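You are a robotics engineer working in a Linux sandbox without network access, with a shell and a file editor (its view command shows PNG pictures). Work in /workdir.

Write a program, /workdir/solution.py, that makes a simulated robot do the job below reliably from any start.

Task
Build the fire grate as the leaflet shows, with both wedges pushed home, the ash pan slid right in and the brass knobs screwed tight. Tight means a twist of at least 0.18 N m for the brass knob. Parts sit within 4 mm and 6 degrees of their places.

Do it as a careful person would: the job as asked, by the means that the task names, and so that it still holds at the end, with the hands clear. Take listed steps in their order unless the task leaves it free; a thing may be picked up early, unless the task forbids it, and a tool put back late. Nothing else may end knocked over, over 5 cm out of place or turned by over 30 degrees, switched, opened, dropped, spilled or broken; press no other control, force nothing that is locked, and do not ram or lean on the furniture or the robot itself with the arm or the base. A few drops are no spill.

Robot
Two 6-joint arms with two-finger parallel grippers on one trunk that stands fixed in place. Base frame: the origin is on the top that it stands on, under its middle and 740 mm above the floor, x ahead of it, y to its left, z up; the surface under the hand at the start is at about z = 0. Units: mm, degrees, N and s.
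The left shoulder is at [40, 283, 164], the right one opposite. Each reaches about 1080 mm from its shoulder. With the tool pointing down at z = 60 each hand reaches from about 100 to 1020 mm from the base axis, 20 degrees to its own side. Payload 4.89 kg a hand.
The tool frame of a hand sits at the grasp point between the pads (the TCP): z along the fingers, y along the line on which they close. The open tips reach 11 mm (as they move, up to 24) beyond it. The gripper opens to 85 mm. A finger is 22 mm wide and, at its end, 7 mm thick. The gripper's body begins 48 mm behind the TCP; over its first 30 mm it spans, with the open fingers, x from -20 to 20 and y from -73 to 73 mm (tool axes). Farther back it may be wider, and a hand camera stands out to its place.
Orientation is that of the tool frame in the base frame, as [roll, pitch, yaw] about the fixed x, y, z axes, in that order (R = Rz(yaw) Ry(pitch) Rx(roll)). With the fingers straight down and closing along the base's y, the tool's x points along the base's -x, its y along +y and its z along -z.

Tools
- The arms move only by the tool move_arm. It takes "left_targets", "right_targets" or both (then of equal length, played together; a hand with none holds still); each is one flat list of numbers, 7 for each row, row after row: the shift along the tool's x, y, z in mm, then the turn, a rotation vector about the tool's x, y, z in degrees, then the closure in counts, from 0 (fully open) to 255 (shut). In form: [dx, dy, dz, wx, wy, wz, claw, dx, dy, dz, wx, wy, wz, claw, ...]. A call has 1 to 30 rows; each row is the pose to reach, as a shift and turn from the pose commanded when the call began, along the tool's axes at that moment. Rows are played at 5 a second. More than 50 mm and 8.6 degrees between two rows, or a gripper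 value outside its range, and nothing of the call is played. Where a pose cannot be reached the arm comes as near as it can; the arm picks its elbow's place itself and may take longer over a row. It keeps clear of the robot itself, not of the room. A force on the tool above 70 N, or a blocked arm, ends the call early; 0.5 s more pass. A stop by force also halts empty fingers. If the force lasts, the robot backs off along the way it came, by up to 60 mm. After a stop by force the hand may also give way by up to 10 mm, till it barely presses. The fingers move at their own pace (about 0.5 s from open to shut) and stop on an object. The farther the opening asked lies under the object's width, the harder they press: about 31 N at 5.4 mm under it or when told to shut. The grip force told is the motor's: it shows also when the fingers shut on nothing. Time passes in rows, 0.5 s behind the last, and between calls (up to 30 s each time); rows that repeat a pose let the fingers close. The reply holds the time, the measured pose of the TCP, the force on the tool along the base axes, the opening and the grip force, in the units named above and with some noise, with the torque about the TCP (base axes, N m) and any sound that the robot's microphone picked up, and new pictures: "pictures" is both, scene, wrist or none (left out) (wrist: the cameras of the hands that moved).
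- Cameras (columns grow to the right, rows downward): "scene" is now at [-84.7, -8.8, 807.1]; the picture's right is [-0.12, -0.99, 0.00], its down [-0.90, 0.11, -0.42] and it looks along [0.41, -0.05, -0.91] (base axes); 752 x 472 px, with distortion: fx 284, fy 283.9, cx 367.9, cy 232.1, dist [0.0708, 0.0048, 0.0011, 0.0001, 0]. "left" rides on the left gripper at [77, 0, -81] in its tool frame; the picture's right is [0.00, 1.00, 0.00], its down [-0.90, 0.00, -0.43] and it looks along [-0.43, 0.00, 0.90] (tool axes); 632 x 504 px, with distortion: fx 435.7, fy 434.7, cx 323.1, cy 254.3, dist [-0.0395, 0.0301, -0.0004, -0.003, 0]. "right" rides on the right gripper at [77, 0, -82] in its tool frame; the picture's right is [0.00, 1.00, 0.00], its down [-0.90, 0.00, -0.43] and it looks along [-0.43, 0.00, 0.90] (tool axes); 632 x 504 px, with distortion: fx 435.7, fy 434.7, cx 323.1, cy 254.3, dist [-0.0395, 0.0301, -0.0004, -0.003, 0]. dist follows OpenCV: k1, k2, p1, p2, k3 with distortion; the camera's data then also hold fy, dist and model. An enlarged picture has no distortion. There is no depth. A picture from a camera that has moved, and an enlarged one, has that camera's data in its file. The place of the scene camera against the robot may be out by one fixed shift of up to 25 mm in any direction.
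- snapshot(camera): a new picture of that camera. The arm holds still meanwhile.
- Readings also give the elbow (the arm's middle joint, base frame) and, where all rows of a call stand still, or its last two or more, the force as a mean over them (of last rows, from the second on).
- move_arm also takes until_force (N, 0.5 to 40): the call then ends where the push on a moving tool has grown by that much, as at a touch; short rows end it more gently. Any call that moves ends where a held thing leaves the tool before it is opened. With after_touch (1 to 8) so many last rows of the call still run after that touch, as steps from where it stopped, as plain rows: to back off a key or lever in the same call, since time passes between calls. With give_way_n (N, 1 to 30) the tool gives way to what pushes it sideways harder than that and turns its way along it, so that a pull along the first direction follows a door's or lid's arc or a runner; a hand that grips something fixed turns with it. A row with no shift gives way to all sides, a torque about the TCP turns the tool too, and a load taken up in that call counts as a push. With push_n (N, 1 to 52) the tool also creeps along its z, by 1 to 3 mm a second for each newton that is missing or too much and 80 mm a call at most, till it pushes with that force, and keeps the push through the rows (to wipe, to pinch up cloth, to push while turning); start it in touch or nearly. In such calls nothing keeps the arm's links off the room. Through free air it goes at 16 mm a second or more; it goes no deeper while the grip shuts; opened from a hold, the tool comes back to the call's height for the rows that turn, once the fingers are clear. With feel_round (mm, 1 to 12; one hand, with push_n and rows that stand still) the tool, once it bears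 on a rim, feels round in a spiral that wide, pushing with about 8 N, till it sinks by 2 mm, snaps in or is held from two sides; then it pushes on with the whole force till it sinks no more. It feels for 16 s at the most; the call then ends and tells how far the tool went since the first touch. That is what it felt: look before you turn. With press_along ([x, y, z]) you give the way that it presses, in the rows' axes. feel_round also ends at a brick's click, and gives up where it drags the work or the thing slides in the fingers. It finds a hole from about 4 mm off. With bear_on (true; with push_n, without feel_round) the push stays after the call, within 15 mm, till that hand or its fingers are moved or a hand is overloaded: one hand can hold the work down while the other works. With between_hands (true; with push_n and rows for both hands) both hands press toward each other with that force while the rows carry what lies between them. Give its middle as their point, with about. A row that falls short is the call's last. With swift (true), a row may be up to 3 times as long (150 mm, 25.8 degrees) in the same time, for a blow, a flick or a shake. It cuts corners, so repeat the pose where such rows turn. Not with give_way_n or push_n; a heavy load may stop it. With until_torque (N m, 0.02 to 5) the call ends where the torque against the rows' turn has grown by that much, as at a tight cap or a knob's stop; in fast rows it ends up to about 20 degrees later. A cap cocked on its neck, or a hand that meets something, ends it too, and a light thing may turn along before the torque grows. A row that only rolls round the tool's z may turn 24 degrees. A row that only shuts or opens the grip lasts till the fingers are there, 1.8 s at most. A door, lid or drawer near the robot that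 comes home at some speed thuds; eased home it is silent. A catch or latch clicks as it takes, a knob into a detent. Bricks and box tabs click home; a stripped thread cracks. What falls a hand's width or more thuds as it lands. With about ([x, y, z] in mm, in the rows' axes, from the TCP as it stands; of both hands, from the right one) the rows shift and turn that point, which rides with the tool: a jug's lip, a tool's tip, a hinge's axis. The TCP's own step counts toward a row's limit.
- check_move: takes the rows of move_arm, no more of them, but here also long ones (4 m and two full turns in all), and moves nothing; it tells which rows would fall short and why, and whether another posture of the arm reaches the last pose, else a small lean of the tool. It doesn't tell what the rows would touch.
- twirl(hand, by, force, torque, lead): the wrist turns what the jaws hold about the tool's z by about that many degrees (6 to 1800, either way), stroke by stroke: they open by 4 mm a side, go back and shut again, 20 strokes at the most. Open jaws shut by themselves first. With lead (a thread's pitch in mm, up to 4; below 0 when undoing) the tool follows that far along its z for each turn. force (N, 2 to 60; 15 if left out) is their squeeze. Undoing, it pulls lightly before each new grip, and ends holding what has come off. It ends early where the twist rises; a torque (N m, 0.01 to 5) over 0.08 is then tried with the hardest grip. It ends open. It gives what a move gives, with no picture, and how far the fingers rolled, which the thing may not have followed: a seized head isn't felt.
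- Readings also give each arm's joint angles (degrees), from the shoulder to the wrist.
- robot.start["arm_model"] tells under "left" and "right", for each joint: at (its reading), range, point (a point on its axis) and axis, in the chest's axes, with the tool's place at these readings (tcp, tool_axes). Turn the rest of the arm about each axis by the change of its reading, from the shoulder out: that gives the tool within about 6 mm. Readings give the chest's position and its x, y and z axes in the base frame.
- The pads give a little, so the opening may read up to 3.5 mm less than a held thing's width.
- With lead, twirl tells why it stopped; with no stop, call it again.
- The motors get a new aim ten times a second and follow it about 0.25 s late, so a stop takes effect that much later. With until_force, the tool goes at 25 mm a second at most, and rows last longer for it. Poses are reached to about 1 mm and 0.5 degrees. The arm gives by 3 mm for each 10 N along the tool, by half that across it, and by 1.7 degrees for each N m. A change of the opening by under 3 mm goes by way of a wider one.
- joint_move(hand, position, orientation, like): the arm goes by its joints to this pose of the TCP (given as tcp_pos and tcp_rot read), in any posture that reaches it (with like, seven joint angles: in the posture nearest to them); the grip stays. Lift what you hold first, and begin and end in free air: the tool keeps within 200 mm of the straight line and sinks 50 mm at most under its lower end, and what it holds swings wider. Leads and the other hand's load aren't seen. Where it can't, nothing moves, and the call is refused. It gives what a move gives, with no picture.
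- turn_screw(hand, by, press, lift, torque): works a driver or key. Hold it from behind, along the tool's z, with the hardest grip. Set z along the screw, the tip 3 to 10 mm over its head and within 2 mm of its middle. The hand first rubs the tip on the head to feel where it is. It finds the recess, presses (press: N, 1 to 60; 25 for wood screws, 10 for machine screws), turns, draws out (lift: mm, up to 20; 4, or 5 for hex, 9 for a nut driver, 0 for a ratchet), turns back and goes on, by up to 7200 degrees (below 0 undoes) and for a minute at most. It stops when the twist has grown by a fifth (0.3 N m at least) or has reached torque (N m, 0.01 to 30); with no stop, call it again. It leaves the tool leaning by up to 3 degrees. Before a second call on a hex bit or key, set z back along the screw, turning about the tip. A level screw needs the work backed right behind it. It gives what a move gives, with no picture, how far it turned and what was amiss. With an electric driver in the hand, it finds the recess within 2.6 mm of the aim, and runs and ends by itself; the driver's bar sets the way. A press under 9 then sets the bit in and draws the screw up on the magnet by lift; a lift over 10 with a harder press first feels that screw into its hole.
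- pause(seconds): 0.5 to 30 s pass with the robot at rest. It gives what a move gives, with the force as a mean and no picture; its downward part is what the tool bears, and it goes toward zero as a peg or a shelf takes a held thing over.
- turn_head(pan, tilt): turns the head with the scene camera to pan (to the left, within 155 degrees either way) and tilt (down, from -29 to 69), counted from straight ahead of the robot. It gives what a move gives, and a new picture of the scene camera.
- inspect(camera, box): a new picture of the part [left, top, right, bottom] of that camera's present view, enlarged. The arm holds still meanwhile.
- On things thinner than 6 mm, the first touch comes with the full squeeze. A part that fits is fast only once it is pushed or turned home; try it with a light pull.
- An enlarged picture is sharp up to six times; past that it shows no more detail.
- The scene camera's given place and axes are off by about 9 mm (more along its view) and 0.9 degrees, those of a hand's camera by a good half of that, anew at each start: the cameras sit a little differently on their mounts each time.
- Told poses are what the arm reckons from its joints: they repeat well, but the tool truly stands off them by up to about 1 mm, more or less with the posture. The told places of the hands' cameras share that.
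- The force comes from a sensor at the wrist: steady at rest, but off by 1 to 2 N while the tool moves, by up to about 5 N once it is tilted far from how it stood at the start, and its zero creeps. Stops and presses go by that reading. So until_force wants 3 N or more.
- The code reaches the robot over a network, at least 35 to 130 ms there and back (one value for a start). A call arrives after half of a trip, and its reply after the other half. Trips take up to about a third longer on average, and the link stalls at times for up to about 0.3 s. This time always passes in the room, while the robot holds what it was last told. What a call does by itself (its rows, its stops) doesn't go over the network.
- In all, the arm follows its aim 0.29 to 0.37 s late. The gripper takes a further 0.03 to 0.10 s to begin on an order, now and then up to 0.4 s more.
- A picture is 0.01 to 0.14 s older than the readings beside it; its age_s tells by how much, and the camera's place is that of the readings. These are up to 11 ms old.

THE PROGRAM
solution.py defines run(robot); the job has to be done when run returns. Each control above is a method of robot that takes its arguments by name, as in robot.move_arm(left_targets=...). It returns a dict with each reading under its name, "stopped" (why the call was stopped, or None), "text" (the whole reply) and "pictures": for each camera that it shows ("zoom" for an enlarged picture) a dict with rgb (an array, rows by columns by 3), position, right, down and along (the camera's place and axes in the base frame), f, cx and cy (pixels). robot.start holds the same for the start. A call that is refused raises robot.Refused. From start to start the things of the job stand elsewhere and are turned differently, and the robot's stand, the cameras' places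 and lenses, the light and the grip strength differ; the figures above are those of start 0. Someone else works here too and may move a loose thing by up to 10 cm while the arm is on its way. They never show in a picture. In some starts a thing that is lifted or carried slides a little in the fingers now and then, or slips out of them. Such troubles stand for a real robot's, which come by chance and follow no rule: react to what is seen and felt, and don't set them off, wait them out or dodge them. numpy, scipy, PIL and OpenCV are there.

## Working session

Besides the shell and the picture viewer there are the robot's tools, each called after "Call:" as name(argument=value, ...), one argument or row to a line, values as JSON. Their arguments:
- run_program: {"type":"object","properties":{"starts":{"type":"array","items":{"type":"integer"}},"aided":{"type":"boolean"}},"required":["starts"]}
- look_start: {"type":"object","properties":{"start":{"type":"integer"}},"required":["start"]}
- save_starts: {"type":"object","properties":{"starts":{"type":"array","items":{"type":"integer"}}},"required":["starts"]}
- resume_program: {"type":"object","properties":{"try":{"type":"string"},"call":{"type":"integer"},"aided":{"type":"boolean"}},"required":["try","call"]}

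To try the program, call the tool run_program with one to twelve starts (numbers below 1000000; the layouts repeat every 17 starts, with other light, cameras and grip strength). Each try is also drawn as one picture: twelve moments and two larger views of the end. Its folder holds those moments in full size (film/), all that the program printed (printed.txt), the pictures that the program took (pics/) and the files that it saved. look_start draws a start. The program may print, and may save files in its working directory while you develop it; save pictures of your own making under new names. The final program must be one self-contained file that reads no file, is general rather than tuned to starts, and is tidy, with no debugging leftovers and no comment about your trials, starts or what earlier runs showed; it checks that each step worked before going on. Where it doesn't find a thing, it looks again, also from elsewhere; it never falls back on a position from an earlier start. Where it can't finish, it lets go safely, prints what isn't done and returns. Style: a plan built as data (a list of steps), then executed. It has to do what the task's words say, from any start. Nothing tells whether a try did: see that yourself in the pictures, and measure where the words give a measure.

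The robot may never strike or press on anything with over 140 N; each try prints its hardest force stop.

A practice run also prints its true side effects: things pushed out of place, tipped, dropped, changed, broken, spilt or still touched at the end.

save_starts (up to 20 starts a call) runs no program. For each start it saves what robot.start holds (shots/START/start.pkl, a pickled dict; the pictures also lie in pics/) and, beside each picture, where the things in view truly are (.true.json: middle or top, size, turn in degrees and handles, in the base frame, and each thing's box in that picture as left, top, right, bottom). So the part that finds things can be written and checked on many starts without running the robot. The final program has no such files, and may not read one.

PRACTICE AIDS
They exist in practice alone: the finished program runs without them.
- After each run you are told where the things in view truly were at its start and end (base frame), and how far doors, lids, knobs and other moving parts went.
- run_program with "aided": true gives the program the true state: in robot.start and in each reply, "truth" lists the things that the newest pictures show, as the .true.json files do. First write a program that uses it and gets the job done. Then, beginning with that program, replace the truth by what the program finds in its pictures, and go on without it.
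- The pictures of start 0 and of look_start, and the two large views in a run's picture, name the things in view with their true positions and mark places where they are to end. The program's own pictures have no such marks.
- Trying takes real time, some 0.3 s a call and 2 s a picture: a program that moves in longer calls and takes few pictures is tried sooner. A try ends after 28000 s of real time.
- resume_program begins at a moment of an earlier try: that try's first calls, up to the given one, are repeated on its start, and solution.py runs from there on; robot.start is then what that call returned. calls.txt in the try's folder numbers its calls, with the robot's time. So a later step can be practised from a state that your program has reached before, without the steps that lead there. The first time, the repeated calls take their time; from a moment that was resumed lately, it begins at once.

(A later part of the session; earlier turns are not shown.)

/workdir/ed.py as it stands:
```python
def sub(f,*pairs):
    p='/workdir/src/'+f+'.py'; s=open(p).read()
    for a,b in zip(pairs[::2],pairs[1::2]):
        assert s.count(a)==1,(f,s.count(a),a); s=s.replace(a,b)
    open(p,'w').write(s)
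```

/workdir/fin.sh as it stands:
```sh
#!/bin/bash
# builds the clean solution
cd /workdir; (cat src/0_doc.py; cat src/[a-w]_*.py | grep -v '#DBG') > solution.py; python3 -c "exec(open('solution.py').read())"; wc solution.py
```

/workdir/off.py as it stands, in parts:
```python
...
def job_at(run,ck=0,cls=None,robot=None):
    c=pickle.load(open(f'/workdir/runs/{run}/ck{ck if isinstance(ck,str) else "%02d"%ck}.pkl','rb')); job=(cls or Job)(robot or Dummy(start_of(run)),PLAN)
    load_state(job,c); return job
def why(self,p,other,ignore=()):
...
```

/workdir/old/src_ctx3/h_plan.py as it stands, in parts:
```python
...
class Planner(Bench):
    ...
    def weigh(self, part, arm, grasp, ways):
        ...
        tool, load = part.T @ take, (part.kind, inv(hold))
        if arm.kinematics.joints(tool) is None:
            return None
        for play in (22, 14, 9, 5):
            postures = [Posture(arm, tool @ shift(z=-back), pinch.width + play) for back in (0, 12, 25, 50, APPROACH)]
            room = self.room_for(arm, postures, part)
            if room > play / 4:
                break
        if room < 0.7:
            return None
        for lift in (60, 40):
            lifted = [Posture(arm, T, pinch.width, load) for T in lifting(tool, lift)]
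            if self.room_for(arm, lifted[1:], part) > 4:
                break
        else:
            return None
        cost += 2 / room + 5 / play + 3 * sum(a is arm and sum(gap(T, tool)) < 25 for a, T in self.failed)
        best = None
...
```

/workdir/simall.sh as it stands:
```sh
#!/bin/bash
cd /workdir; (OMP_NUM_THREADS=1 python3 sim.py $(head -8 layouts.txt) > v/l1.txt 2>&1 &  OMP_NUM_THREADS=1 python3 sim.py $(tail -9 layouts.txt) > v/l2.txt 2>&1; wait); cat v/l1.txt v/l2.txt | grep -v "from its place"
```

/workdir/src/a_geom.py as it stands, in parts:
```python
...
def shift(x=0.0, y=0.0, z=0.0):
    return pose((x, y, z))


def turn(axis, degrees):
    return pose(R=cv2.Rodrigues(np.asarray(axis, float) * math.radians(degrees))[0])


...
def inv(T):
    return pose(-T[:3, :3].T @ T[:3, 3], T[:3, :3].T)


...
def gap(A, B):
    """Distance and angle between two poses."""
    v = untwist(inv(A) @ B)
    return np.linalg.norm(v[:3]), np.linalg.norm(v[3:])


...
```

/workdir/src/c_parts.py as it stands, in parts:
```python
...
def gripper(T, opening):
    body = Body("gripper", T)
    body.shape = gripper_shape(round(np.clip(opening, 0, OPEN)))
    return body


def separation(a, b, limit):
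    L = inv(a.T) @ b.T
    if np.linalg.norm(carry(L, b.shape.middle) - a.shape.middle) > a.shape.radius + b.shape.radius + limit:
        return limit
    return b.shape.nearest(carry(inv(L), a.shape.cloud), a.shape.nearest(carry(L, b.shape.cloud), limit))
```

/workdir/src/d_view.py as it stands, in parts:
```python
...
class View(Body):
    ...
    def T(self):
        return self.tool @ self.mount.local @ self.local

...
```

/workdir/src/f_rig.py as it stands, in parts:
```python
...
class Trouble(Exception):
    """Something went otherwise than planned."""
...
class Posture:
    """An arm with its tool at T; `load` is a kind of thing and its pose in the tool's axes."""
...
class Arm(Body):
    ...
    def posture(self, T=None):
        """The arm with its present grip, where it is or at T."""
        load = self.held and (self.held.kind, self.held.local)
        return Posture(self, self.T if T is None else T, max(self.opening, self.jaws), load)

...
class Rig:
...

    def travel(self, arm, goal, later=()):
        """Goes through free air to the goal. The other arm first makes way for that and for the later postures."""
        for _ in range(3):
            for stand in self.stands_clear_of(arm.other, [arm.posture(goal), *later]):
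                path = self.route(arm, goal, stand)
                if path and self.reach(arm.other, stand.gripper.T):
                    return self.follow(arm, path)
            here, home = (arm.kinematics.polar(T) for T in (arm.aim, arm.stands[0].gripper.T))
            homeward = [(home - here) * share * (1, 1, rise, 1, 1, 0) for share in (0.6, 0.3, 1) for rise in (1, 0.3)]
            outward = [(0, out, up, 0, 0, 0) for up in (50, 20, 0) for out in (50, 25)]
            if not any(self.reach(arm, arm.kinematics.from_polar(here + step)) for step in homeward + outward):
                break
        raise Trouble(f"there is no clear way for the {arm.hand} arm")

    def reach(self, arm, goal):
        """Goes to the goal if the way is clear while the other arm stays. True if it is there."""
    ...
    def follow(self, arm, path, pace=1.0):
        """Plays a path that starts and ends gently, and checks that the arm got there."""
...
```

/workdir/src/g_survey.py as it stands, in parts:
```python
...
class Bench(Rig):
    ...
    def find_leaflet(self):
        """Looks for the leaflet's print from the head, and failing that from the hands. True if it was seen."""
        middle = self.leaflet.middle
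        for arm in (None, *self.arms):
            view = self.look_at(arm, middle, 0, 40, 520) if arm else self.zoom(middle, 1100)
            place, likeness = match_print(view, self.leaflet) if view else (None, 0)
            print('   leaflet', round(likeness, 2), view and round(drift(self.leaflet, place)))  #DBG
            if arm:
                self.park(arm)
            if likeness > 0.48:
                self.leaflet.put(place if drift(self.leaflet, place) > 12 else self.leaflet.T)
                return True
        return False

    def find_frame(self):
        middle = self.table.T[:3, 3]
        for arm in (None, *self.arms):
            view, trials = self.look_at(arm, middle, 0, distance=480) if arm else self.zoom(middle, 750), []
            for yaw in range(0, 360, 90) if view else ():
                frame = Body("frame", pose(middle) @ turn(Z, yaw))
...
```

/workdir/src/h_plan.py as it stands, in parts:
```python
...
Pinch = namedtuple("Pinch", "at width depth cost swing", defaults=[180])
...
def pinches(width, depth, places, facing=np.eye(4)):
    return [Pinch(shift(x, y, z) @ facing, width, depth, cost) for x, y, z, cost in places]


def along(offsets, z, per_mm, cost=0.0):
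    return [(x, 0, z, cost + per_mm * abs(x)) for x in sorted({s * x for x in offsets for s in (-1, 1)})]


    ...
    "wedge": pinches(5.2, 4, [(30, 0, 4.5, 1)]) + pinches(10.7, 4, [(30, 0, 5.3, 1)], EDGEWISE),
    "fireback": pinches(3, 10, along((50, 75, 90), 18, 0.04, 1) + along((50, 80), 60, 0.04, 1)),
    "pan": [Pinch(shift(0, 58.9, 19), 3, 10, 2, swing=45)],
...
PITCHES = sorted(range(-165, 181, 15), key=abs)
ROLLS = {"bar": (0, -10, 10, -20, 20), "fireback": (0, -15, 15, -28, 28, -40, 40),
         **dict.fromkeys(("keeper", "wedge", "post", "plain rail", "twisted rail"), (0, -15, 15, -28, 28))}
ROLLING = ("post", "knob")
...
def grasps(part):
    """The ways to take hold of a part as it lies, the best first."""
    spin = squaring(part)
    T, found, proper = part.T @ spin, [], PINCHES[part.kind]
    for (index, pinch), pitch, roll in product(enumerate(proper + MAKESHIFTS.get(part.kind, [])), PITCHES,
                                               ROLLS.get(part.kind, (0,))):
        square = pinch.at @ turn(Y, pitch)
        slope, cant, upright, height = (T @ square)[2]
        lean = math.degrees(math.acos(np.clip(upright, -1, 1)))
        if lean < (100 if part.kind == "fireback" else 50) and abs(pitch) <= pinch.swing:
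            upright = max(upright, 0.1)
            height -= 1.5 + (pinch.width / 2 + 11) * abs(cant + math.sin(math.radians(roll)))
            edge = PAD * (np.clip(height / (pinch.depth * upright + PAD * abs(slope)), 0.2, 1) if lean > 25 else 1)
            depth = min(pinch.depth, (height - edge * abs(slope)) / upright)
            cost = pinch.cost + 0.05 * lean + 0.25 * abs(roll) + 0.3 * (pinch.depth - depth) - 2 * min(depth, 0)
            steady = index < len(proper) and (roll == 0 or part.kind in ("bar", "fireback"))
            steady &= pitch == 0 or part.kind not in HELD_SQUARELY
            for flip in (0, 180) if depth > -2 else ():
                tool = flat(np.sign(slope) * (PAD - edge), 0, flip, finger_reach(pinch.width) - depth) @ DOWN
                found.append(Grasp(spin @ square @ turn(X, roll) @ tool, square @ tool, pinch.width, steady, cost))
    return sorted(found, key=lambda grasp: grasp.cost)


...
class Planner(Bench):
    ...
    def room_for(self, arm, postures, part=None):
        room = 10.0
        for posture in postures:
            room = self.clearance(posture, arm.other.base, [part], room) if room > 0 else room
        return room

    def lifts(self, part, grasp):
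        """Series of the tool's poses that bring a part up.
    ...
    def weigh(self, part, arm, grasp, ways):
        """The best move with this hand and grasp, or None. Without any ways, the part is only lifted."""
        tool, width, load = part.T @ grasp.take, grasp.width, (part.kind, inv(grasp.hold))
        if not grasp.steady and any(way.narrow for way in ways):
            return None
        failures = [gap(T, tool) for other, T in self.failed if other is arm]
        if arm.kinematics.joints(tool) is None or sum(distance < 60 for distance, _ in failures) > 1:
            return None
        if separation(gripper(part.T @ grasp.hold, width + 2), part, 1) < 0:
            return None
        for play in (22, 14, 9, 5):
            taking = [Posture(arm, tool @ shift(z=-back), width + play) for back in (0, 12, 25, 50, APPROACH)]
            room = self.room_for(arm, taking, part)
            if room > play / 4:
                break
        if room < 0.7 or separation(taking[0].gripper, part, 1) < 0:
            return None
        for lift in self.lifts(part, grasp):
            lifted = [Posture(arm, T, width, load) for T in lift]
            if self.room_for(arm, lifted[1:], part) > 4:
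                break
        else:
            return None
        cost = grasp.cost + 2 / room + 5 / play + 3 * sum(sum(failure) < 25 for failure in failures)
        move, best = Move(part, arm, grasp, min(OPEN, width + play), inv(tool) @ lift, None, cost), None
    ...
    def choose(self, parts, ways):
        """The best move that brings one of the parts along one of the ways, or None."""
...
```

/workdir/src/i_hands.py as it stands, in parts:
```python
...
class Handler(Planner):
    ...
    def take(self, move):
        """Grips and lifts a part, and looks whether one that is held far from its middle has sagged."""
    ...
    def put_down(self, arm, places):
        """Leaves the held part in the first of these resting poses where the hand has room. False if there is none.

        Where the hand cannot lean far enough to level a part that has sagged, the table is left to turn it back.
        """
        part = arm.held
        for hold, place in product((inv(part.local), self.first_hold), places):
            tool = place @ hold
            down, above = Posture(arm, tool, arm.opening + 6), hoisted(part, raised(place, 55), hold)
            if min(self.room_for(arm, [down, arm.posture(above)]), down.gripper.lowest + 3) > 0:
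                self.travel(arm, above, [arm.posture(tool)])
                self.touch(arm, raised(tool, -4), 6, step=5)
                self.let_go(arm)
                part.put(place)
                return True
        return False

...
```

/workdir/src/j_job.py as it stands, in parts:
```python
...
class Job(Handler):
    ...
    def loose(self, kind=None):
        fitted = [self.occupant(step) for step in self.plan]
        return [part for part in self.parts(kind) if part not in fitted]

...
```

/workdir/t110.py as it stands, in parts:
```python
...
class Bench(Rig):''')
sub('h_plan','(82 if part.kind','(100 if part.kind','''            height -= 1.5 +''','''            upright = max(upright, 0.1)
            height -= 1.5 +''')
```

Call:
run_program(
  starts=[145,146,147,148,149,150,153],
  aided=true,
)

```text
start 145: the program ran to its end; ended at 1103 s after 399 calls; force stops 0; side effects: grate back on the floor; picture: runs/044_start145/film.png
truly, at the start (base frame, mm): grate frame middle [378.0, 42.0, 44.0], turned -90.0 degrees; grate bar middle [308.0, 417.0, 20.0], turned 56.0 degrees; grate bar middle [159.0, 244.0, 20.0], turned -83.0 degrees; grate bar middle [415.0, 373.0, 20.0], turned -110.0 degrees; grate bar middle [274.0, 319.0, 20.0], turned -3.0 degrees; grate bar middle [310.0, 255.0, 20.0], turned 4.0 degrees; grate bar middle [311.0, 212.0, 20.0], turned 8.0 degrees; flat keeper middle [303.0, -282.0, 4.0], turned -92.0 degrees; bright wedge middle [358.0, -211.0, 9.0], turned 86.0 degrees; front post middle [445.0, -306.0, 69.0], turned -90.0 degrees; bright wedge middle [373.0, -333.0, 9.0], turned 3.0 degrees; front post middle [445.0, -364.0, 69.0], turned -90.0 degrees; plain rail middle [101.0, -183.0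, 6.0], turned 63.0 degrees; twisted rail middle [234.0, -96.0, 6.0], turned 94.0 degrees; arched fireback middle [515.0, -260.0, 54.0], turned -90.0 degrees; ash pan middle [592.0, 437.0, 14.0], turned 55.0 degrees
truly, at the end (base frame, mm): grate frame middle [378.0, 42.0, 44.0], turned -90.0 degrees; grate bar middle [182.0, 540.0, 20.0], turned -58.0 degrees; grate bar middle [308.0, 417.0, 20.0], turned 56.0 degrees; grate bar middle [159.0, 244.0, 20.0], turned -83.0 degrees; grate bar middle [415.0, 373.0, 20.0], turned -110.0 degrees; grate bar middle [274.0, 319.0, 20.0], turned -3.0 degrees; grate bar middle [310.0, 255.0, 20.0], turned 4.0 degrees; grate bar middle [311.0, 212.0, 20.0], turned 8.0 degrees; flat keeper middle [303.0, -282.0, 4.0], turned -92.0 degrees; bright wedge middle [358.0, -211.0, 9.0], turned 86.0 degrees; front post middle [445.0, -306.0, 69.0], turned -90.0 degrees; bright wedge middle [373.0, -333.0, 9.0], turned 3.0 degrees; front post middle [445.0, -364.0, 69.0], turned -90.0 degrees; plain rail middle [101.0, -183.0, 6.0], turned 63.0 degrees; twisted rail middle [234.0, -96.0, 6.0], turned 94.0 degrees; ash pan middle [592.0, 437.0, 14.0], turned 55.0 degrees

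start 146: the program ran to its end; ended at 2105 s after 741 calls; force stops 0; side effects: none; picture: runs/044_start146/film.png
truly, at the start (base frame, mm): grate frame middle [400.0, 72.0, 44.0], turned -91.0 degrees; grate bar middle [311.0, 527.0, 20.0], turned 135.0 degrees; grate bar middle [292.0, 419.0, 20.0], turned -11.0 degrees; grate bar middle [492.0, 233.0, 20.0], turned 179.0 degrees; grate bar middle [237.0, 245.0, 20.0], turned -97.0 degrees; grate bar middle [425.0, 389.0, 20.0], turned 88.0 degrees; grate bar middle [138.0, 16.0, 20.0], turned 167.0 degrees; grate bar middle [114.0, 252.0, 20.0], turned 54.0 degrees; flat keeper middle [390.0, -375.0, 4.0], turned 86.0 degrees; bright wedge middle [467.0, -178.0, 9.0], turned -125.0 degrees; front post middle [445.0, -306.0, 69.0], turned -90.0 degrees; bright wedge middle [218.0, -265.0, 9.0], turned 96.0 degrees; front post middle [445.0, -364.0, 69.0], turned -90.0 degrees; plain rail middle [295.0, -270.0, 6.0], turned -91.0 degrees; twisted rail middle [153.0, -169.0, 6.0], turned -78.0 degrees; arched fireback middle [515.0, -260.0, 54.0], turned -90.0 degrees
truly, at the end (base frame, mm): grate frame middle [400.0, 72.0, 44.0], turned -91.0 degrees; grate bar middle [311.0, 527.0, 20.0], turned 135.0 degrees; grate bar middle [292.0, 419.0, 20.0], turned -11.0 degrees; grate bar middle [492.0, 233.0, 20.0], turned 179.0 degrees; grate bar middle [237.0, 245.0, 20.0], turned -97.0 degrees; grate bar middle [425.0, 389.0, 20.0], turned 88.0 degrees; grate bar middle [138.0, 16.0, 20.0], turned 167.0 degrees; grate bar middle [114.0, 252.0, 20.0], turned 54.0 degrees; flat keeper middle [345.0, -312.0, 4.0], turned 90.0 degrees; front post middle [445.0, -306.0, 69.0],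 turned -86.0 degrees; bright wedge middle [218.0, -265.0, 9.0], turned 96.0 degrees; front post middle [445.0, -364.0, 69.0], turned -90.0 degrees; plain rail middle [295.0, -270.0, 6.0], turned -91.0 degrees; twisted rail middle [153.0, -169.0, 6.0], turned -78.0 degrees; arched fireback middle [486.0, -229.0, 29.0], turned -70.0 degrees; ash pan middle [587.0, 406.0, 14.0], turned -179.0 degrees

start 147: the program ran to its end; ended at 330 s after 135 calls; force stops 0; side effects: none; picture: runs/044_start147/film.png
truly, at the start (base frame, mm): grate frame middle [370.0, -50.0, 44.0], turned -90.0 degrees; grate bar middle [298.0, 253.0, 20.0], turned 175.0 degrees; grate bar middle [380.0, 478.0, 20.0], turned 20.0 degrees; grate bar middle [301.0, 293.0, 20.0], turned 1.0 degrees; grate bar middle [144.0, 41.0, 20.0], turned -60.0 degrees; grate bar middle [287.0, 158.0, 20.0], turned 0.0 degrees; grate bar middle [228.0, 366.0, 20.0], turned 23.0 degrees; grate bar middle [225.0, 43.0, 20.0], turned -96.0 degrees; flat keeper middle [306.0, -374.0, 4.0], turned -89.0 degrees; bright wedge middle [389.0, -219.0, 9.0], turned -156.0 degrees; front post middle [445.0, -406.0, 69.0], turned -90.0 degrees; bright wedge middle [390.0, -379.0, 9.0], turned -95.0 degrees; front post middle [445.0, -464.0, 69.0], turned -90.0 degrees; plain rail middle [260.0, -370.0, 6.0], turned -90.0 degrees; twisted rail middle [178.0, -389.0, 6.0], turned -103.0 degrees; arched fireback middle [515.0, -360.0, 54.0], turned -90.0 degrees
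truly, at the end (base frame, mm): grate frame middle [370.0, -50.0, 44.0], turned -90.0 degrees; grate bar middle [298.0, 253.0, 20.0], turned 175.0 degrees; grate bar middle [380.0, 478.0, 20.0], turned 20.0 degrees; grate bar middle [301.0, 293.0, 20.0], turned 1.0 degrees; grate bar middle [144.0, 41.0, 20.0], turned -60.0 degrees; grate bar middle [287.0, 158.0, 20.0], turned 0.0 degrees; grate bar middle [228.0, 366.0, 20.0], turned 23.0 degrees; grate bar middle [225.0, 43.0, 20.0], turned -96.0 degrees; flat keeper middle [306.0, -374.0, 4.0], turned -89.0 degrees; bright wedge middle [389.0, -219.0, 9.0], turned -156.0 degrees; front post middle [445.0, -406.0, 69.0], turned -90.0 degrees; bright wedge middle [390.0, -379.0, 9.0], turned -95.0 degrees; front post middle [445.0, -464.0, 69.0], turned -90.0 degrees; plain rail middle [260.0, -370.0, 6.0], turned -90.0 degrees; twisted rail middle [178.0, -389.0, 6.0], turned -103.0 degrees; arched fireback middle [579.0, -364.0, 3.0], turned -91.0 degrees

start 148: the program ran to its end; ended at 653 s after 214 calls; force stops 0; side effects: none; picture: runs/044_start148/film.png
truly, at the start (base frame, mm): grate frame middle [367.0, 32.0, 44.0], turned -89.0 degrees; grate bar middle [313.0, 434.0, 20.0], turned -178.0 degrees; grate bar middle [307.0, 400.0, 20.0], turned 1.0 degrees; grate bar middle [190.0, 132.0, 20.0], turned 82.0 degrees; grate bar middle [186.0, 322.0, 20.0], turned 94.0 degrees; grate bar middle [302.0, 353.0, 20.0], turned 10.0 degrees; grate bar middle [316.0, 274.0, 20.0], turned 22.0 degrees; flat keeper middle [307.0, -273.0, 4.0], turned -88.0 degrees; bright wedge middle [373.0, -179.0, 9.0], turned 136.0 degrees; front post middle [445.0, -306.0, 69.0],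 turned -90.0 degrees; bright wedge middle [395.0, -273.0, 9.0], turned -87.0 degrees; front post middle [445.0, -364.0, 69.0], turned -90.0 degrees; plain rail middle [254.0, -273.0, 6.0], turned -90.0 degrees; twisted rail middle [132.0, -179.0, 6.0], turned -65.0 degrees; arched fireback middle [515.0, -260.0, 54.0], turned -90.0 degrees; ash pan middle [547.0, 353.0, 14.0], turned 34.0 degrees
truly, at the end (base frame, mm): grate frame middle [367.0, 32.0, 44.0], turned -89.0 degrees; grate bar middle [313.0, 434.0, 20.0], turned -178.0 degrees; grate bar middle [235.0, 543.0, 20.0], turned -160.0 degrees; grate bar middle [307.0, 400.0, 20.0], turned 1.0 degrees; grate bar middle [190.0, 132.0, 20.0], turned 82.0 degrees; grate bar middle [186.0, 322.0, 20.0], turned 94.0 degrees; grate bar middle [302.0, 353.0, 20.0], turned 10.0 degrees; grate bar middle [316.0, 274.0, 20.0], turned 22.0 degrees; flat keeper middle [307.0, -273.0, 4.0], turned -88.0 degrees; bright wedge middle [275.0, 69.0, 9.0], turned -180.0 degrees; front post middle [445.0, -306.0, 69.0], turned -90.0 degrees; bright wedge middle [395.0, -273.0, 9.0], turned -87.0 degrees; front post middle [445.0, -364.0, 69.0], turned -90.0 degrees; plain rail middle [254.0, -273.0, 6.0], turned -90.0 degrees; twisted rail middle [132.0, -179.0, 6.0], turned -65.0 degrees; arched fireback middle [517.0, -114.0, 18.0], turned -102.0 degrees

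start 149: the program ran to its end; ended at 458 s after 147 calls; force stops 0; side effects: none; picture: runs/044_start149/film.png
truly, at the start (base frame, mm): grate frame middle [334.0, 83.0, 44.0], turned 89.0 degrees; grate bar middle [157.0, 180.0, 20.0], turned -122.0 degrees; grate bar middle [282.0, 408.0, 20.0], turned -6.0 degrees; grate bar middle [332.0, 508.0, 20.0], turned -51.0 degrees; grate bar middle [286.0, 342.0, 20.0], turned -1.0 degrees; grate bar middle [265.0, 291.0, 20.0], turned -4.0 degrees; grate bar middle [509.0, 147.0, 20.0], turned -103.0 degrees; grate bar middle [129.0, -6.0, 20.0], turned 91.0 degrees; flat keeper middle [307.0, -265.0, 4.0], turned -89.0 degrees; bright wedge middle [380.0, -150.0, 9.0], turned -107.0 degrees; front post middle [445.0, -306.0, 69.0], turned -90.0 degrees; bright wedge middle [386.0, -313.0, 9.0], turned -104.0 degrees; front post middle [445.0, -364.0, 69.0], turned -90.0 degrees; plain rail middle [257.0, -262.0, 6.0], turned -88.0 degrees; twisted rail middle [135.0, -222.0, 6.0], turned 119.0 degrees; arched fireback middle [515.0, -260.0, 54.0], turned -90.0 degrees
truly, at the end (base frame, mm): grate frame middle [334.0, 83.0, 44.0], turned 89.0 degrees; grate bar middle [157.0, 180.0, 20.0], turned -122.0 degrees; grate bar middle [282.0, 408.0, 20.0], turned -6.0 degrees; grate bar middle [332.0, 508.0, 20.0], turned -51.0 degrees; grate bar middle [286.0, 342.0, 20.0], turned -1.0 degrees; grate bar middle [265.0, 291.0, 20.0], turned -4.0 degrees; grate bar middle [509.0, 147.0, 20.0], turned -103.0 degrees; grate bar middle [129.0, -6.0, 20.0], turned 91.0 degrees; flat keeper middle [307.0, -265.0, 4.0], turned -89.0 degrees; bright wedge middle [380.0, -150.0, 9.0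], turned -107.0 degrees; front post middle [445.0, -306.0, 69.0], turned -85.0 degrees; bright wedge middle [386.0, -313.0, 9.0], turned -104.0 degrees; front post middle [445.0, -364.0, 69.0], turned -90.0 degrees; plain rail middle [257.0, -262.0, 6.0], turned -88.0 degrees; twisted rail middle [135.0, -222.0, 6.0], turned 119.0 degrees; arched fireback middle [496.0, -235.0, 33.0], turned -70.0 degrees

start 150: the program ran to its end; ended at 259 s after 116 calls; force stops 0; side effects: none; picture: runs/044_start150/film.png
truly, at the start (base frame, mm): grate frame middle [418.0, 50.0, 44.0], turned -87.0 degrees; grate bar middle [303.0, 547.0, 20.0], turned -166.0 degrees; grate bar middle [359.0, 469.0, 20.0], turned 21.0 degrees; grate bar middle [271.0, 326.0, 20.0], turned 86.0 degrees; grate bar middle [364.0, 292.0, 20.0], turned 84.0 degrees; grate bar middle [208.0, 283.0, 20.0], turned -104.0 degrees; grate bar middle [127.0, 203.0, 20.0], turned 71.0 degrees; grate bar middle [173.0, 36.0, 20.0], turned 152.0 degrees; flat keeper middle [459.0, -447.0, 4.0], turned 179.0 degrees; bright wedge middle [434.0, -188.0, 9.0], turned -2.0 degrees; front post middle [445.0, -306.0, 69.0], turned -90.0 degrees; bright wedge middle [371.0, -298.0, 9.0], turned -89.0 degrees; front post middle [445.0, -364.0, 69.0], turned -90.0 degrees; plain rail middle [253.0, -283.0, 6.0], turned -90.0 degrees; twisted rail middle [153.0, -167.0, 6.0], turned 93.0 degrees; arched fireback middle [515.0, -260.0, 54.0], turned -90.0 degrees
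truly, at the end (base frame, mm): grate frame middle [418.0, 50.0, 44.0], turned -87.0 degrees; grate bar middle [303.0, 547.0, 20.0], turned -166.0 degrees; grate bar middle [359.0, 469.0, 20.0], turned 21.0 degrees; grate bar middle [271.0, 326.0, 20.0], turned 86.0 degrees; grate bar middle [364.0, 292.0, 20.0], turned 84.0 degrees; grate bar middle [208.0, 283.0, 20.0], turned -104.0 degrees; grate bar middle [127.0, 203.0, 20.0], turned 71.0 degrees; grate bar middle [173.0, 36.0, 20.0], turned 152.0 degrees; flat keeper middle [459.0, -447.0, 4.0], turned 179.0 degrees; bright wedge middle [434.0, -188.0, 9.0], turned -2.0 degrees; front post middle [445.0, -306.0, 69.0], turned -90.0 degrees; bright wedge middle [371.0, -298.0, 9.0], turned -89.0 degrees; front post middle [445.0, -364.0, 69.0], turned -90.0 degrees; plain rail middle [253.0, -283.0, 6.0], turned -90.0 degrees; twisted rail middle [153.0, -167.0, 6.0], turned 93.0 degrees; arched fireback middle [516.0, 55.0, 86.0], turned -87.0 degrees

start 153: the program ran to its end; ended at 235 s after 103 calls; force stops 0; side effects: none; picture: runs/044_start153/film.png
truly, at the start (base frame, mm): grate frame middle [371.0, 14.0, 44.0], turned 89.0 degrees; grate bar middle [270.0, 440.0, 20.0], turned -8.0 degrees; grate bar middle [49.0, 177.0, 20.0], turned -97.0 degrees; grate bar middle [418.0, 313.0, 20.0], turned 84.0 degrees; grate bar middle [233.0, 321.0, 20.0], turned 7.0 degrees; grate bar middle [252.0, 275.0, 20.0], turned 5.0 degrees; grate bar middle [294.0, 207.0, 20.0], turned 2.0 degrees; grate bar middle [285.0, 172.0, 20.0], turned 0.0 degrees; flat keeper middle [318.0, -391.0, 4.0], turned 99.0 degrees; bright wedge middle [486.0, -166.0, 9.0], turned -20.0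 degrees; front post middle [445.0, -356.0, 69.0], turned -90.0 degrees; bright wedge middle [389.0, -322.0, 9.0], turned -78.0 degrees; front post middle [445.0, -414.0, 69.0], turned -90.0 degrees; plain rail middle [173.0, -18.0, 6.0], turned -91.0 degrees; twisted rail middle [132.0, -250.0, 6.0], turned 14.0 degrees; arched fireback middle [515.0, -310.0, 54.0], turned -90.0 degrees
truly, at the end (base frame, mm): grate frame middle [371.0, 14.0, 44.0], turned 89.0 degrees; grate bar middle [270.0, 440.0, 20.0], turned -8.0 degrees; grate bar middle [49.0, 177.0, 20.0], turned -97.0 degrees; grate bar middle [418.0, 313.0, 20.0], turned 84.0 degrees; grate bar middle [233.0, 321.0, 20.0], turned 7.0 degrees; grate bar middle [252.0, 275.0, 20.0], turned 5.0 degrees; grate bar middle [294.0, 207.0, 20.0], turned 2.0 degrees; grate bar middle [285.0, 172.0, 20.0], turned 0.0 degrees; flat keeper middle [318.0, -391.0, 4.0], turned 99.0 degrees; bright wedge middle [486.0, -166.0, 9.0], turned -20.0 degrees; front post middle [445.0, -356.0, 69.0], turned -90.0 degrees; bright wedge middle [389.0, -322.0, 9.0], turned -78.0 degrees; front post middle [445.0, -414.0, 69.0], turned -90.0 degrees; plain rail middle [173.0, -18.0, 6.0], turned -91.0 degrees; twisted rail middle [132.0, -250.0, 6.0], turned 14.0 degrees; arched fireback middle [273.0, 16.0, 86.0], turned 89.0 degrees
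```

```bash
cd /workdir && for d in runs/044_*; do echo == $d; grep -E 'LIES|Trouble|   @|RECOV|LOST|Error|  move|File|lifted| grip ' $d/printed.txt | tail -n +3 | cut -c1-150; done
```

```text
== runs/044_start145
LIES [ 540.4 -159.1   22. ] long [ 0.1 -1.   0.1] arch [ 1.   0.1 -0.2]
   move fireback [ 496. -162.   33.] right at [92.6  0.  67.3] z [-0.8  0.5 -0.4] open 25 cost 16.3
     lifted 86 F [ 0.2  0.8 -4.9] M [-17.   9.   0.] w 2.8
Trouble: the fireback cannot be passed to the other hand
   @ 86 perform/set_in/lower/fetch/pick_up/hand_over 
     grip 90 [0.36, 0.93] [ 0.6 -0.2 13.2  0.1 -6.7  0.1]
Trouble: there is no clear way for the right arm
   @ 93 review/free_hands/unload/put_down/travel 
   move fireback [ 498. -276.  203.] right at [ 7.3  0.  76.6] z [-0.5  0.  -0.9] open 27 cost 2.7
Trouble: the right arm ended 12 mm short (stopped in row 13 (right hand): the arm was blocked (hand on something outside); the commanded pose is now t
   @ 96 perform/set_in/lower/fetch/pick_up/take/grip/follow 
Trouble: no fireback was found
   @ 255 perform/set_in/lower/fetch 
LOST
== runs/044_start146
LIES [ 486.9 -229.7   27.6] long [ 0.3 -0.9  0.1] arch [-0.9 -0.3 -0.2]
   move keeper [ 390. -375.    0.] right at [-4.7  0.  28. ] z [ 0.5  0.  -0.9] open 36.6 cost 3.1
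     lifted 212 F [ 1.1 -0.2 -3.4] M [-5. 12. 10.] w 22.8
   move knob [ 461. -112.    0.] right at [ 0.   0.  32.3] z [ 0.  0. -1.] open 37 cost 2.3
     lifted 238 F [-0.2 -0.2 -0.6] M [ 1. -1.  0.] w 26.4
Trouble: no hand can bring the fireback to its place
   @ 259 perform/set_in/lower/fetch 
Trouble: no hand can bring the fireback to its place
   @ 419 perform/set_in/lower/fetch 
Trouble: no hand can bring the fireback to its place
   @ 580 perform/set_in/lower/fetch 
LOST
== runs/044_start147
LIES [ 569.3 -358.6   17.3] long [ 0. -1. -0.] arch [ 0.9  0.  -0.3]
   move fireback [ 526. -359.   33.] right at [-104.5    0.    18. ] z [ 0.8  0.6 -0. ] open 25 cost 19.9
Trouble: the fireback did not come up (stopped in row 17 (right hand): the held thing left the tool; the commanded pose is now the measured one)
   @ 84 perform/set_in/lower/fetch/pick_up/hand_over/take 
Trouble: no hand can bring the fireback to its place
   @ 104 perform/set_in/lower/fetch 
Trouble: no hand can bring the fireback to its place
   @ 119 perform/set_in/lower/fetch 
LOST
== runs/044_start148
LIES [ 516.8 -114.6   17.7] long [-0.2 -1.   0.1] arch [ 1.  -0.2  0. ]
   move knob [ 450. -233.    0.] right at [ 0.   0.  32.3] z [ 0.  0. -1.] open 42 cost 1.4
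     lifted 83 F [-0.2  0.3 -1.7] M [-4. -5.  1.] w 27.2
   move knob [ 438. -146.    0.] right at [ 0.   0.  32.3] z [ 0.  0. -1.] open 37 cost 2.0
Trouble: the fingers closed to 0.0 mm on the knob
   @ 109 perform/set_in/lower/fetch/<genexpr>/shift_aside/pick_up/take/grip 
   move wedge [ 358. -164.    0.] left at [-2.   0.  27.6] z [ 0.  0. -1.] open 35.4 cost 1.4
     lifted 135 F [0.6 0.3 0.1] M [-5.  9. -1.] w 14.0
   move knob [ 417. -201.    0.] left at [ 0.   0.  32.3] z [ 0.  0. -1.] open 50 cost 1.3
     lifted 163 F [-0.2 -0.1 -0.6] M [ 3.  0. -3.] w 26.8
Trouble: no hand can bring the fireback to its place
   @ 184 perform/set_in/lower/fetch 
Trouble: no hand can bring the fireback to its place
   @ 198 perform/set_in/lower/fetch 
LOST
== runs/044_start149
LIES [ 497.1 -235.8   32.3] long [ 0.3 -0.9 -0. ] arch [-0.9 -0.3  0.1]
   move knob [440. -92.   0.] left at [ 0.   0.  32.3] z [ 0.  0. -1.] open 50 cost 1.0
     lifted 84 F [-0.3 -0.6 -1.7] M [ 9. -6. -3.] w 27.2
Trouble: no hand can bring the fireback to its place
   @ 103 perform/set_in/lower/fetch 
Trouble: no hand can bring the fireback to its place
   @ 117 perform/set_in/lower/fetch 
Trouble: no hand can bring the fireback to its place
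   @ 131 perform/set_in/lower/fetch 
LOST
== runs/044_start150
LIES [ 559.9 -220.7   19.3] long [ 0. -1. -0.] arch [ 0.9  0.  -0.4]
   move fireback [ 518. -222.   37.] right at [-50.    0.    3.5] z [-0.   0.5  0.9] open 25 cost 14.2
     lifted 85 F [ 0.  -0.3 -5.5] M [20. -1.  1.] w 2.9
     grip 87 [0.38, 0.37, 0.88] [  1.1   0.2   4.1   0.  -31.7   0. ]
   move fireback [ 585. -315.  218.] left at [-7.3  0.  76.6] z [ 0.5  0.  -0.9] open 27 cost 2.8
     grip 92 [0.98, 0.92] [-0.3  0.2  0.2  0.  -0.2 -0.1]
     grip 105 [0.92, 0.88] [-0.2 -0.1  0.9 -0.2  0.1  0.1]
RECOVERED
== runs/044_start153
LIES [ 500.5 -284.3   45.4] long [-0. -1.  0.] arch [0.2 0.  1. ]
   move fireback [ 492. -284.    0.] right at [ 0.   0.  78.6] z [ 0.  0. -1.] open 27 cost 1.6
     lifted 84 F [-0.1 -0.5 -4.7] M [11. -2. -1.] w 5.7
     grip 91 [0.93, 0.88] [ 0.1  0.2 -0.2 -0.   0.3 -0.1]
RECOVERED
```

```bash
cd /workdir && cat > t111.py <<'E'
from ed import *
sub('h_plan','''pinches(3, 10, along((50, 75, 90), 18, 0.04, 1) + along((50, 80), 60, 0.04, 1)),''',
'''[Pinch(shift(x, y, z) @ turn(Y, 180), 3, 10, cost, swing=45)
                 for x, y, z, cost in along((50, 75, 90), 18, 0.04, 1)],''',
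'(100 if part.kind','(82 if part.kind','''            upright = max(upright, 0.1)
''','',
'''ROLLS = {"bar": (0, -10, 10, -20, 20), "fireback": (0, -15, 15, -28, 28, -40, 40),
         **dict.fromkeys(("keeper", "wedge", "post",''','''ROLLS = {"bar": (0, -10, 10, -20, 20),
         **dict.fromkeys(("keeper", "wedge", "fireback", "post",''')
sub('f_rig','''    def travel(self, arm, goal, later=()):
        """Goes through free air to the goal. The other arm first makes way for that and for the later postures."""
        for _ in range(3):
''','''    def find_way(self, arm, goal, later):
        """Goes through free air to the goal, once the other arm has made way for that and for the later postures.

        False if there is no such way.
        """
        for _ in range(3):
''','''                    return self.follow(arm, path)
''','''                    self.follow(arm, path)
                    return True
''','''                break
        raise Trouble(f"there is no clear way for the {arm.hand} arm")
''','''                break
        return False

    def travel(self, arm, goal, later=()):
        if not self.find_way(arm, goal, later):
            raise Trouble(f"there is no clear way for the {arm.hand} arm")
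''')
sub('i_hands','''            if min(self.room_for(arm, [down, arm.posture(above)]), down.gripper.lowest + 3) > 0:
                self.travel(arm, above, [arm.posture(tool)])
''','''            if (min(self.room_for(arm, [down, arm.posture(above)]), down.gripper.lowest + 3) > 0
                    and self.find_way(arm, above, [arm.posture(tool)])):
''')
E
python3 t111.py; cat > t112.py <<'E'
from sim import *
for run,ck in [(f'040_start{s}',12) for s in (143,144,145,146,147,148,149,150,153)]+[(f'044_start{s}',12) for s in (145,147,148,149,150,153)]:
    job=job_at(run,ck,Dry); t=time.time()
    job.bodies=[b for b in job.bodies if b.kind not in ('wedge','keeper','bar')]
    p=job.loose('fireback')[0]; m=job.choose([p],[])
    job.bodies=[b for b in job.bodies if b.kind!='knob']; m2=job.choose([p],[])
    print(run,p.T[2,2].round(2),*[m and (m.grasp.hold[:3,3].round().tolist(),round(gap(m.grasp.take,m.grasp.hold)[1]),m.grasp.steady) for m in (m,m2)],'%.0fs'%(time.time()-t))
E
python3 t112.py
```

```text
040_start143 -0.4 ([75.0, 0.0, 3.0], 28, False) ([90.0, 0.0, 3.0], 15, False) 3s
040_start144 -0.43 ([90.0, 0.0, 3.0], 15, False) ([50.0, 0.0, 3.0], 15, False) 2s
040_start145 -0.39 ([-50.0, 0.0, 3.0], 15, False) ([-50.0, 0.0, 3.0], 15, False) 1s
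040_start146 -0.19 None None 4s
040_start147 -0.41 ([75.0, 0.0, 3.0], 28, False) ([75.0, 0.0, 3.0], 28, False) 4s
040_start148 -0.38 ([-90.0, 0.0, 3.0], 28, False) ([-90.0, 0.0, 3.0], 15, False) 4s
040_start149 0.43 None None 6s
040_start150 -0.36 ([71.0, 0.0, 4.0], 15, False) ([75.0, 0.0, 3.0], 15, False) 2s
040_start153 -0.41 ([75.0, 0.0, 3.0], 28, False) ([75.0, 0.0, 3.0], 15, False) 3s
044_start145 -0.24 None None 4s
044_start147 -0.35 None None 5s
044_start148 0.02 None None 0s
044_start149 0.06 None None 0s
044_start150 -0.39 ([-50.0, 0.0, 3.0], 28, False) ([-50.0, 0.0, 3.0], 15, False) 2s
044_start153 0.98 ([0.0, 0.0, 79.0], 0, True) ([0.0, 0.0, 79.0], 0, True) 0s
```

```bash
cd /workdir && cat > t113.py <<'E'
from sim import *
for run in ('044_start147','044_start145','040_start149'):
    job=job_at(run,12,Dry); job.bodies=[b for b in job.bodies if b.kind not in ('wedge','keeper','bar','knob')]
    p=job.loose('fireback')[0]; arm=job.arms[1]; c=Counter()
    for g in grasps(p):
        tool=p.T@g.take; roll=round(gap(g.take@turn(Z,180*(g.take[:3,0]@g.hold[:3,0]<0)),g.hold)[1])
        if tool[2,2]>(p.T@g.hold)[2,2]-0.05: continue
        P=[Posture(arm,tool@shift(z=-b),25) for b in (0,25,75)]
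        w=min((why(job,x,arm.other.base,[p]) for x in P),key=lambda s:float(s.split(':')[1]) if ':' in s else -99)
        if ':' in w and float(w.split(':')[1])>0:
            L=[min((why(job,Posture(arm,T,3,('fireback',inv(g.hold))),arm.other.base,[p]) for T in lift[1:]),key=lambda s:float(s.split(':')[1]) if ':' in s else -99) for lift in job.lifts(p,g)]
            c[run]+=1
            if c[run]<9: print(run,g.hold[:3,3].round(),roll,w,'low %.0f'%P[0].gripper.lowest,'self %.1f'%separation(P[0].gripper,p,5),L)
    print(c)
E
python3 t113.py
```

```text
044_start147 [100.   0.   8.] 15 fireback holder3:3 low 0 self 5.0 ['fireback holder3:-3', 'fireback holder3:-11', 'fireback holder3:-5']
044_start147 [34.  0. 51.] 28 fireback holder3:2 low -9 self -19.0 ['fireback holder3:3', 'fireback holder3:3', 'fireback holder3:27', 'fireback holder3:-1', 'fireback holder3:-4']
044_start147 [41.  0. 51.] 28 joint5:1 low -7 self -19.4 ['fireback holder3:3', 'fireback holder3:3', 'joint5:7', 'fireback holder3:-1', 'fireback holder3:-4']
044_start147 [41.  0. 51.] 28 post6:4 low -7 self -19.4 ['fireback holder3:3', 'fireback holder3:3', 'fireback holder3:27', 'fireback holder3:-1', 'fireback holder3:-4']
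044_start147 [-75.   0.   3.] 28 fireback holder3:2 low 7 self 2.8 ['fireback holder3:16', 'fireback holder3:12', 'fireback holder3:12']
044_start147 [-75.   0.   3.] 28 fireback holder3:2 low 7 self 2.8 ['fireback holder3:16', 'fireback holder3:12', 'fireback holder3:12']
044_start147 [-79.   0.   4.] 28 fireback holder3:3 low 7 self 1.3 ['fireback holder3:-6', 'fireback holder3:-11', 'fireback holder3:-15']
044_start147 [-79.   0.   4.] 28 fireback holder3:3 low 7 self 1.3 ['fireback holder3:-6', 'fireback holder3:-11', 'fireback holder3:-15']
Counter({'044_start147': 17})
044_start145 [15.  0. 64.] 15 fireback holder3:4 low -16 self -17.0 ['frame2:6', 'frame2:-1', 'frame2:3', 'frame2:-1', 'frame2:-2']
044_start145 [15.  0. 64.] 15 fireback holder3:4 low -16 self -17.0 ['frame2:6', 'frame2:-1', 'frame2:3', 'frame2:-1', 'frame2:-2']
044_start145 [25.  0. 64.] 15 fireback holder3:5 low -12 self -20.4 ['frame2:6', 'frame2:-1', 'frame2:3', 'frame2:-1', 'frame2:-2']
044_start145 [25.  0. 64.] 15 fireback holder3:5 low -12 self -20.4 ['frame2:6', 'frame2:-1', 'frame2:3', 'frame2:-1', 'frame2:-2']
044_start145 [35.  0. 64.] 15 fireback holder3:6 low -13 self -20.4 ['frame2:7', 'frame2:-2', 'frame2:4', 'frame2:-2', 'frame2:-1']
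044_start145 [35.  0. 64.] 15 fireback holder3:6 low -13 self -20.4 ['frame2:7', 'frame2:-2', 'frame2:4', 'frame2:-2', 'frame2:-1']
044_start145 [-5.  0. 63.] 15 fireback holder3:2 low -18 self -13.4 ['frame2:5', 'frame2:-0', 'frame2:3', 'frame2:-0', 'frame2:-1']
044_start145 [-5.  0. 63.] 15 fireback holder3:2 low -18 self -13.4 ['frame2:5', 'frame2:-0', 'frame2:3', 'frame2:-0', 'frame2:-1']
Counter({'044_start145': 39})
040_start149 [-13.   0.  71.] 28 frame2:8 low 6 self -16.8 ['post holder4:10', 'post holder4:-0', 'post5:11', 'post holder4:-0', 'post holder4:-3']
040_start149 [-13.   0.  71.] 28 link-leaflet1:10 low 6 self -16.8 ['post holder4:10', 'post holder4:-0', 'post5:11', 'post holder4:-0', 'post holder4:-3']
040_start149 [ 0.  0. 89.] 28 fireback holder3:6 low 18 self -1.7 ['post5:2', 'post5:9', 'post5:13', 'post5:7', 'post holder4:10']
040_start149 [ 0.  0. 89.] 28 fireback holder3:6 low 18 self -1.7 ['post5:2', 'post5:9', 'post5:13', 'post5:7', 'post holder4:10']
040_start149 [ 6.  0. 88.] 28 fireback holder3:4 low 17 self -2.8 ['post5:5', 'post5:14', 'post5:23', 'post5:14', 'post5:15']
040_start149 [-21.   0.  76.] 28 link-leaflet1:8 low 12 self -12.3 ['post holder4:10', 'post holder4:-0', 'post5:11', 'post holder4:-0', 'post holder4:-3']
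040_start149 [-21.   0.  76.] 28 link-leaflet1:8 low 12 self -12.3 ['post holder4:10', 'post holder4:-0', 'post5:11', 'post holder4:-0', 'post holder4:-3']
040_start149 [-33.   0.  71.] 28 link-leaflet1:3 low 6 self -14.3 ['post holder4:5', 'post holder4:-0', 'post5:8', 'post holder4:-1', 'post holder4:-2']
Counter({'040_start149': 24})
```

```bash
cd /workdir && cat > t114.py <<'E'
from ed import *
sub('h_plan','''        if separation(gripper(part.T @ grasp.hold, width + 2), part, 1) < 0:
            return None
        for play in (22, 14, 9, 5):
''','''        plays = [play for play in (22, 14, 9, 5) if separation(gripper(tool, width + play), part, 1) >= 0]
        if not plays or separation(gripper(part.T @ grasp.hold, width + 2), part, 1) < 0:
            return None
        for play in plays:
''','''        if room < 0.7 or separation(taking[0].gripper, part, 1) < 0:
''','''        if room < 0.7:
''')
E
python3 t114.py; python3 t112.py | grep 044; timeout 540 ./simall.sh
```

```text
044_start145 -0.24 None None 3s
044_start147 -0.35 ([-75.0, 0.0, 3.0], 28, False) ([-75.0, 0.0, 3.0], 28, False) 3s
044_start148 0.02 None None 0s
044_start149 0.06 None None 0s
044_start150 -0.39 ([-46.0, 0.0, 4.0], 15, False) ([-50.0, 0.0, 3.0], 15, False) 2s
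044_start153 0.98 ([0.0, 0.0, 79.0], 0, True) ([0.0, 0.0, 79.0], 0, True) 0s
```

```bash
cd /workdir; cat v/l1.txt v/l2.txt | grep -v "from its place"; pgrep -fa sim.py; nproc; uptime
```

```text
017_start0 47s rows 2932 baL2 baL2 baL2 baL2 baL3 baL5 baL6 keR4 weR3 weR1 weR3 weL1 fiR1 paL1 poR1 poR1 plR3 twL7 knR1 knR1 knR1 knL1
019_start18 78s rows 3093 baL3 baL3 baL3 baL3 baL3 baR3 baL6 keR4 weR1 weL1 weR1 weR1 fiR1 paL1 poR2 poR1 plR5 twR4 twR2 knL1 knL1 knR1 knR1
019_start19 56s rows 3015 baL2 baL2 baL2 baL3 baL4 baL4 baL5 keR2 weR1 weL1 weR2 weR1 fiR1 paL1 poR2 poR1 plL4 twR4 twR2 knL1 knL1 knR1 knL1
015_start3 50s rows 3056 baL2 baL2 baL1 baR2 baL2 baL2 baL6 keR4 weR1 weL1 weR2 weR1 fiR1 paL1 poR1 poR1 plR8 twR6 twR1 knR1 knL1 knR1 knR1
019_start21 76s rows 3114 baR2 baL2 baL2 baL2 baL2 baL10 baR10 keR4 weR1 weR2 weR4 weR3 weL1 fiR1 paL2 poR1 poR1 plL5 twL12 twL2 knR1 knR1 knR1 knR1
019_start22 59s rows 3029 baL2 baL2 baL1 baL2 baL3 baL3 baL3 keR4 weR2 weL1 weR3 weR1 fiR1 paL1 poR2 poR1 plR4 twR3 twR2 knL1 knL1 knR1 knR1
017_start6 66s rows 3164 baL2 baL2 baL2 baL2 baL3 baL8 baL9 keR2 weL2 weL2 weL5 weL1 fiR2 knL1 paL1 poR2 poR1 plL12 plR2 twR9 twR2 knR2 knR3 knL1 knL1
019_start25 93s rows 3065 baL2 baL2 baL1 baL2 baL3 baL3 baL5 keR2 weL1 weL1 weR2 weR1 fiR1 paL1 poR2 poR1 plR10 plR2 twR1 knL2 knL1 knR1 knL1
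019_start9 49s rows 3052 baL2 baL2 baL2 baL2 baL3 baL4 baL8 keR2 weR1 weL1 weR2 weR1 fiR1 twR4 paL1 poR2 poR1 plR4 twR1 knR2 knL1 knR3 knR1
019_start27 80s rows 2872 baL2 baL2 baL2 baL2 baL3 baL5 baL6 keR4 weR3 weL1 weR2 weR1 fiR1 paL1 poR2 poR1 plR2 twR3 knL1 knL1 knL1 knL1
019_start11 62s rows 3165 baL2 baL2 baL1 baL2 baR3 baR5 baR7 keR4 weR3 weL1 weR3 weR3 weR1 fiR1 paL1 poR1 poR1 plL4 twR6 twL4 knR1 knL1 knR1 knR1
019_start29 47s rows 2832 baL2 baL2 baL2 baL2 baL3 baL2 baL4 keR2 weR3 weL1 weR4 weR1 fiR1 paL1 poR2 poR1 plR3 twR4 knL2 knL1 knR1 knR1
017_start13 51s rows 3046 baL2 baL2 baL2 baL2 baL2 baL2 baR7 keR2 weL1 weR1 weR8 weL1 fiR2 paL1 poR1 poR1 plR3 twL6 knR1 knL1 knR2 knL1 knL1
015_start14 63s rows 2928 baL2 baL2 baL1 baL2 baL3 baL3 baL3 keR2 weR2 weL1 weR4 weR2 weR1 fiR1 paL1 poR1 poR1 plR3 twR2 knL1 knL1 knR1 knL1
019_start15 67s rows 2844 baL2 baL2 baR2 baL3 baL3 baL4 baL4 keR2 weR1 weL1 weL1 weR1 fiR1 paL1 poR2 poR1 plR4 twL4 knL1 knL1 knR1 knL1
2
 07:11:08 up 19:52,  0 users,  load average: 1.97, 1.78, 1.28
```

```bash
cd /workdir && (OMP_NUM_THREADS=1 python3 sim.py $(sed -n 8p layouts.txt) > v/l1.txt 2>&1 & OMP_NUM_THREADS=1 python3 sim.py $(tail -1 layouts.txt) > v/l2.txt 2>&1; wait); cat v/l1.txt v/l2.txt | grep -v "from its place"; ./fin.sh; awk 'length>120' solution.py; python3 -m pyflakes solution.py 2>&1 | head; grep -n "by_the_edges\|lifting(" solution.py; cp solution.py old/solution_final5.py; rm -rf old/src_final5; cp -r src old/src_final5; head -60 solution.py
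```

```text
019_start7 139s rows 3002 baL3 baL3 baL5 baL5 baL2 baR6 baR6 keR4 weR1 weL1 weR1 weR1 fiR1 paL1 poR1 poR1 plR7 twR4 twR2 knR1 knL1 knR1 knR1
019_start16 53s rows 2919 baL2 baL2 baL1 baL2 baL2 baL2 baL2 keR4 weR1 weL1 weR1 weR1 fiR1 paL1 poR2 poR1 plR7 twL5 knL1 knL1 knR1 knL1
  2403  15016 122300 solution.py
python3.13: No module named pyflakes
"""Builds the fire grate with two arms.

PLAN, at the end, lists the leaflet's steps. The robot first calibrates its cameras on the frame and finds the parts by
fitting models of them to its pictures. For each step it chooses a hand and a grasp, brings the part over the frame,
measures both again, sets the part in by touch and looks whether it sits. After any trouble it frees its hands, looks
over the table again and goes on from what it finds there.
"""
import math
from collections import Counter, namedtuple
from functools import cached_property, lru_cache
from itertools import islice, product, takewhile

import cv2
import numpy as np
from scipy.optimize import least_squares
from scipy.spatial import ConvexHull
from scipy.spatial.distance import cdist
from scipy.spatial.transform import Rotation

# ---------------------------------------------------------------------------
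# Poses (4 x 4 matrices, mm) and arm kinematics (degrees)
# ---------------------------------------------------------------------------

X, Y, Z = np.eye(3)
HANDS = ("left", "right")


def pose(p=(0, 0, 0), R=None):
    T = np.eye(4)
    T[:3, 3] = p
    if R is not None:
        T[:3, :3] = R
    return T


def shift(x=0.0, y=0.0, z=0.0):
    return pose((x, y, z))


def turn(axis, degrees):
    return pose(R=cv2.Rodrigues(np.asarray(axis, float) * math.radians(degrees))[0])


def flat(x, y, yaw, z=0.0):
    return shift(x, y, z) @ turn(Z, yaw)


def inv(T):
    return pose(-T[:3, :3].T @ T[:3, 3], T[:3, :3].T)


def carry(T, points):
    return np.asarray(points, float) @ T[:3, :3].T + T[:3, 3]


def twist(v):
    """The pose for a shift (mm) and a rotation vector (degrees)."""
    return pose(v[:3], cv2.Rodrigues(np.radians(np.asarray(v[3:6], float)))[0])
```

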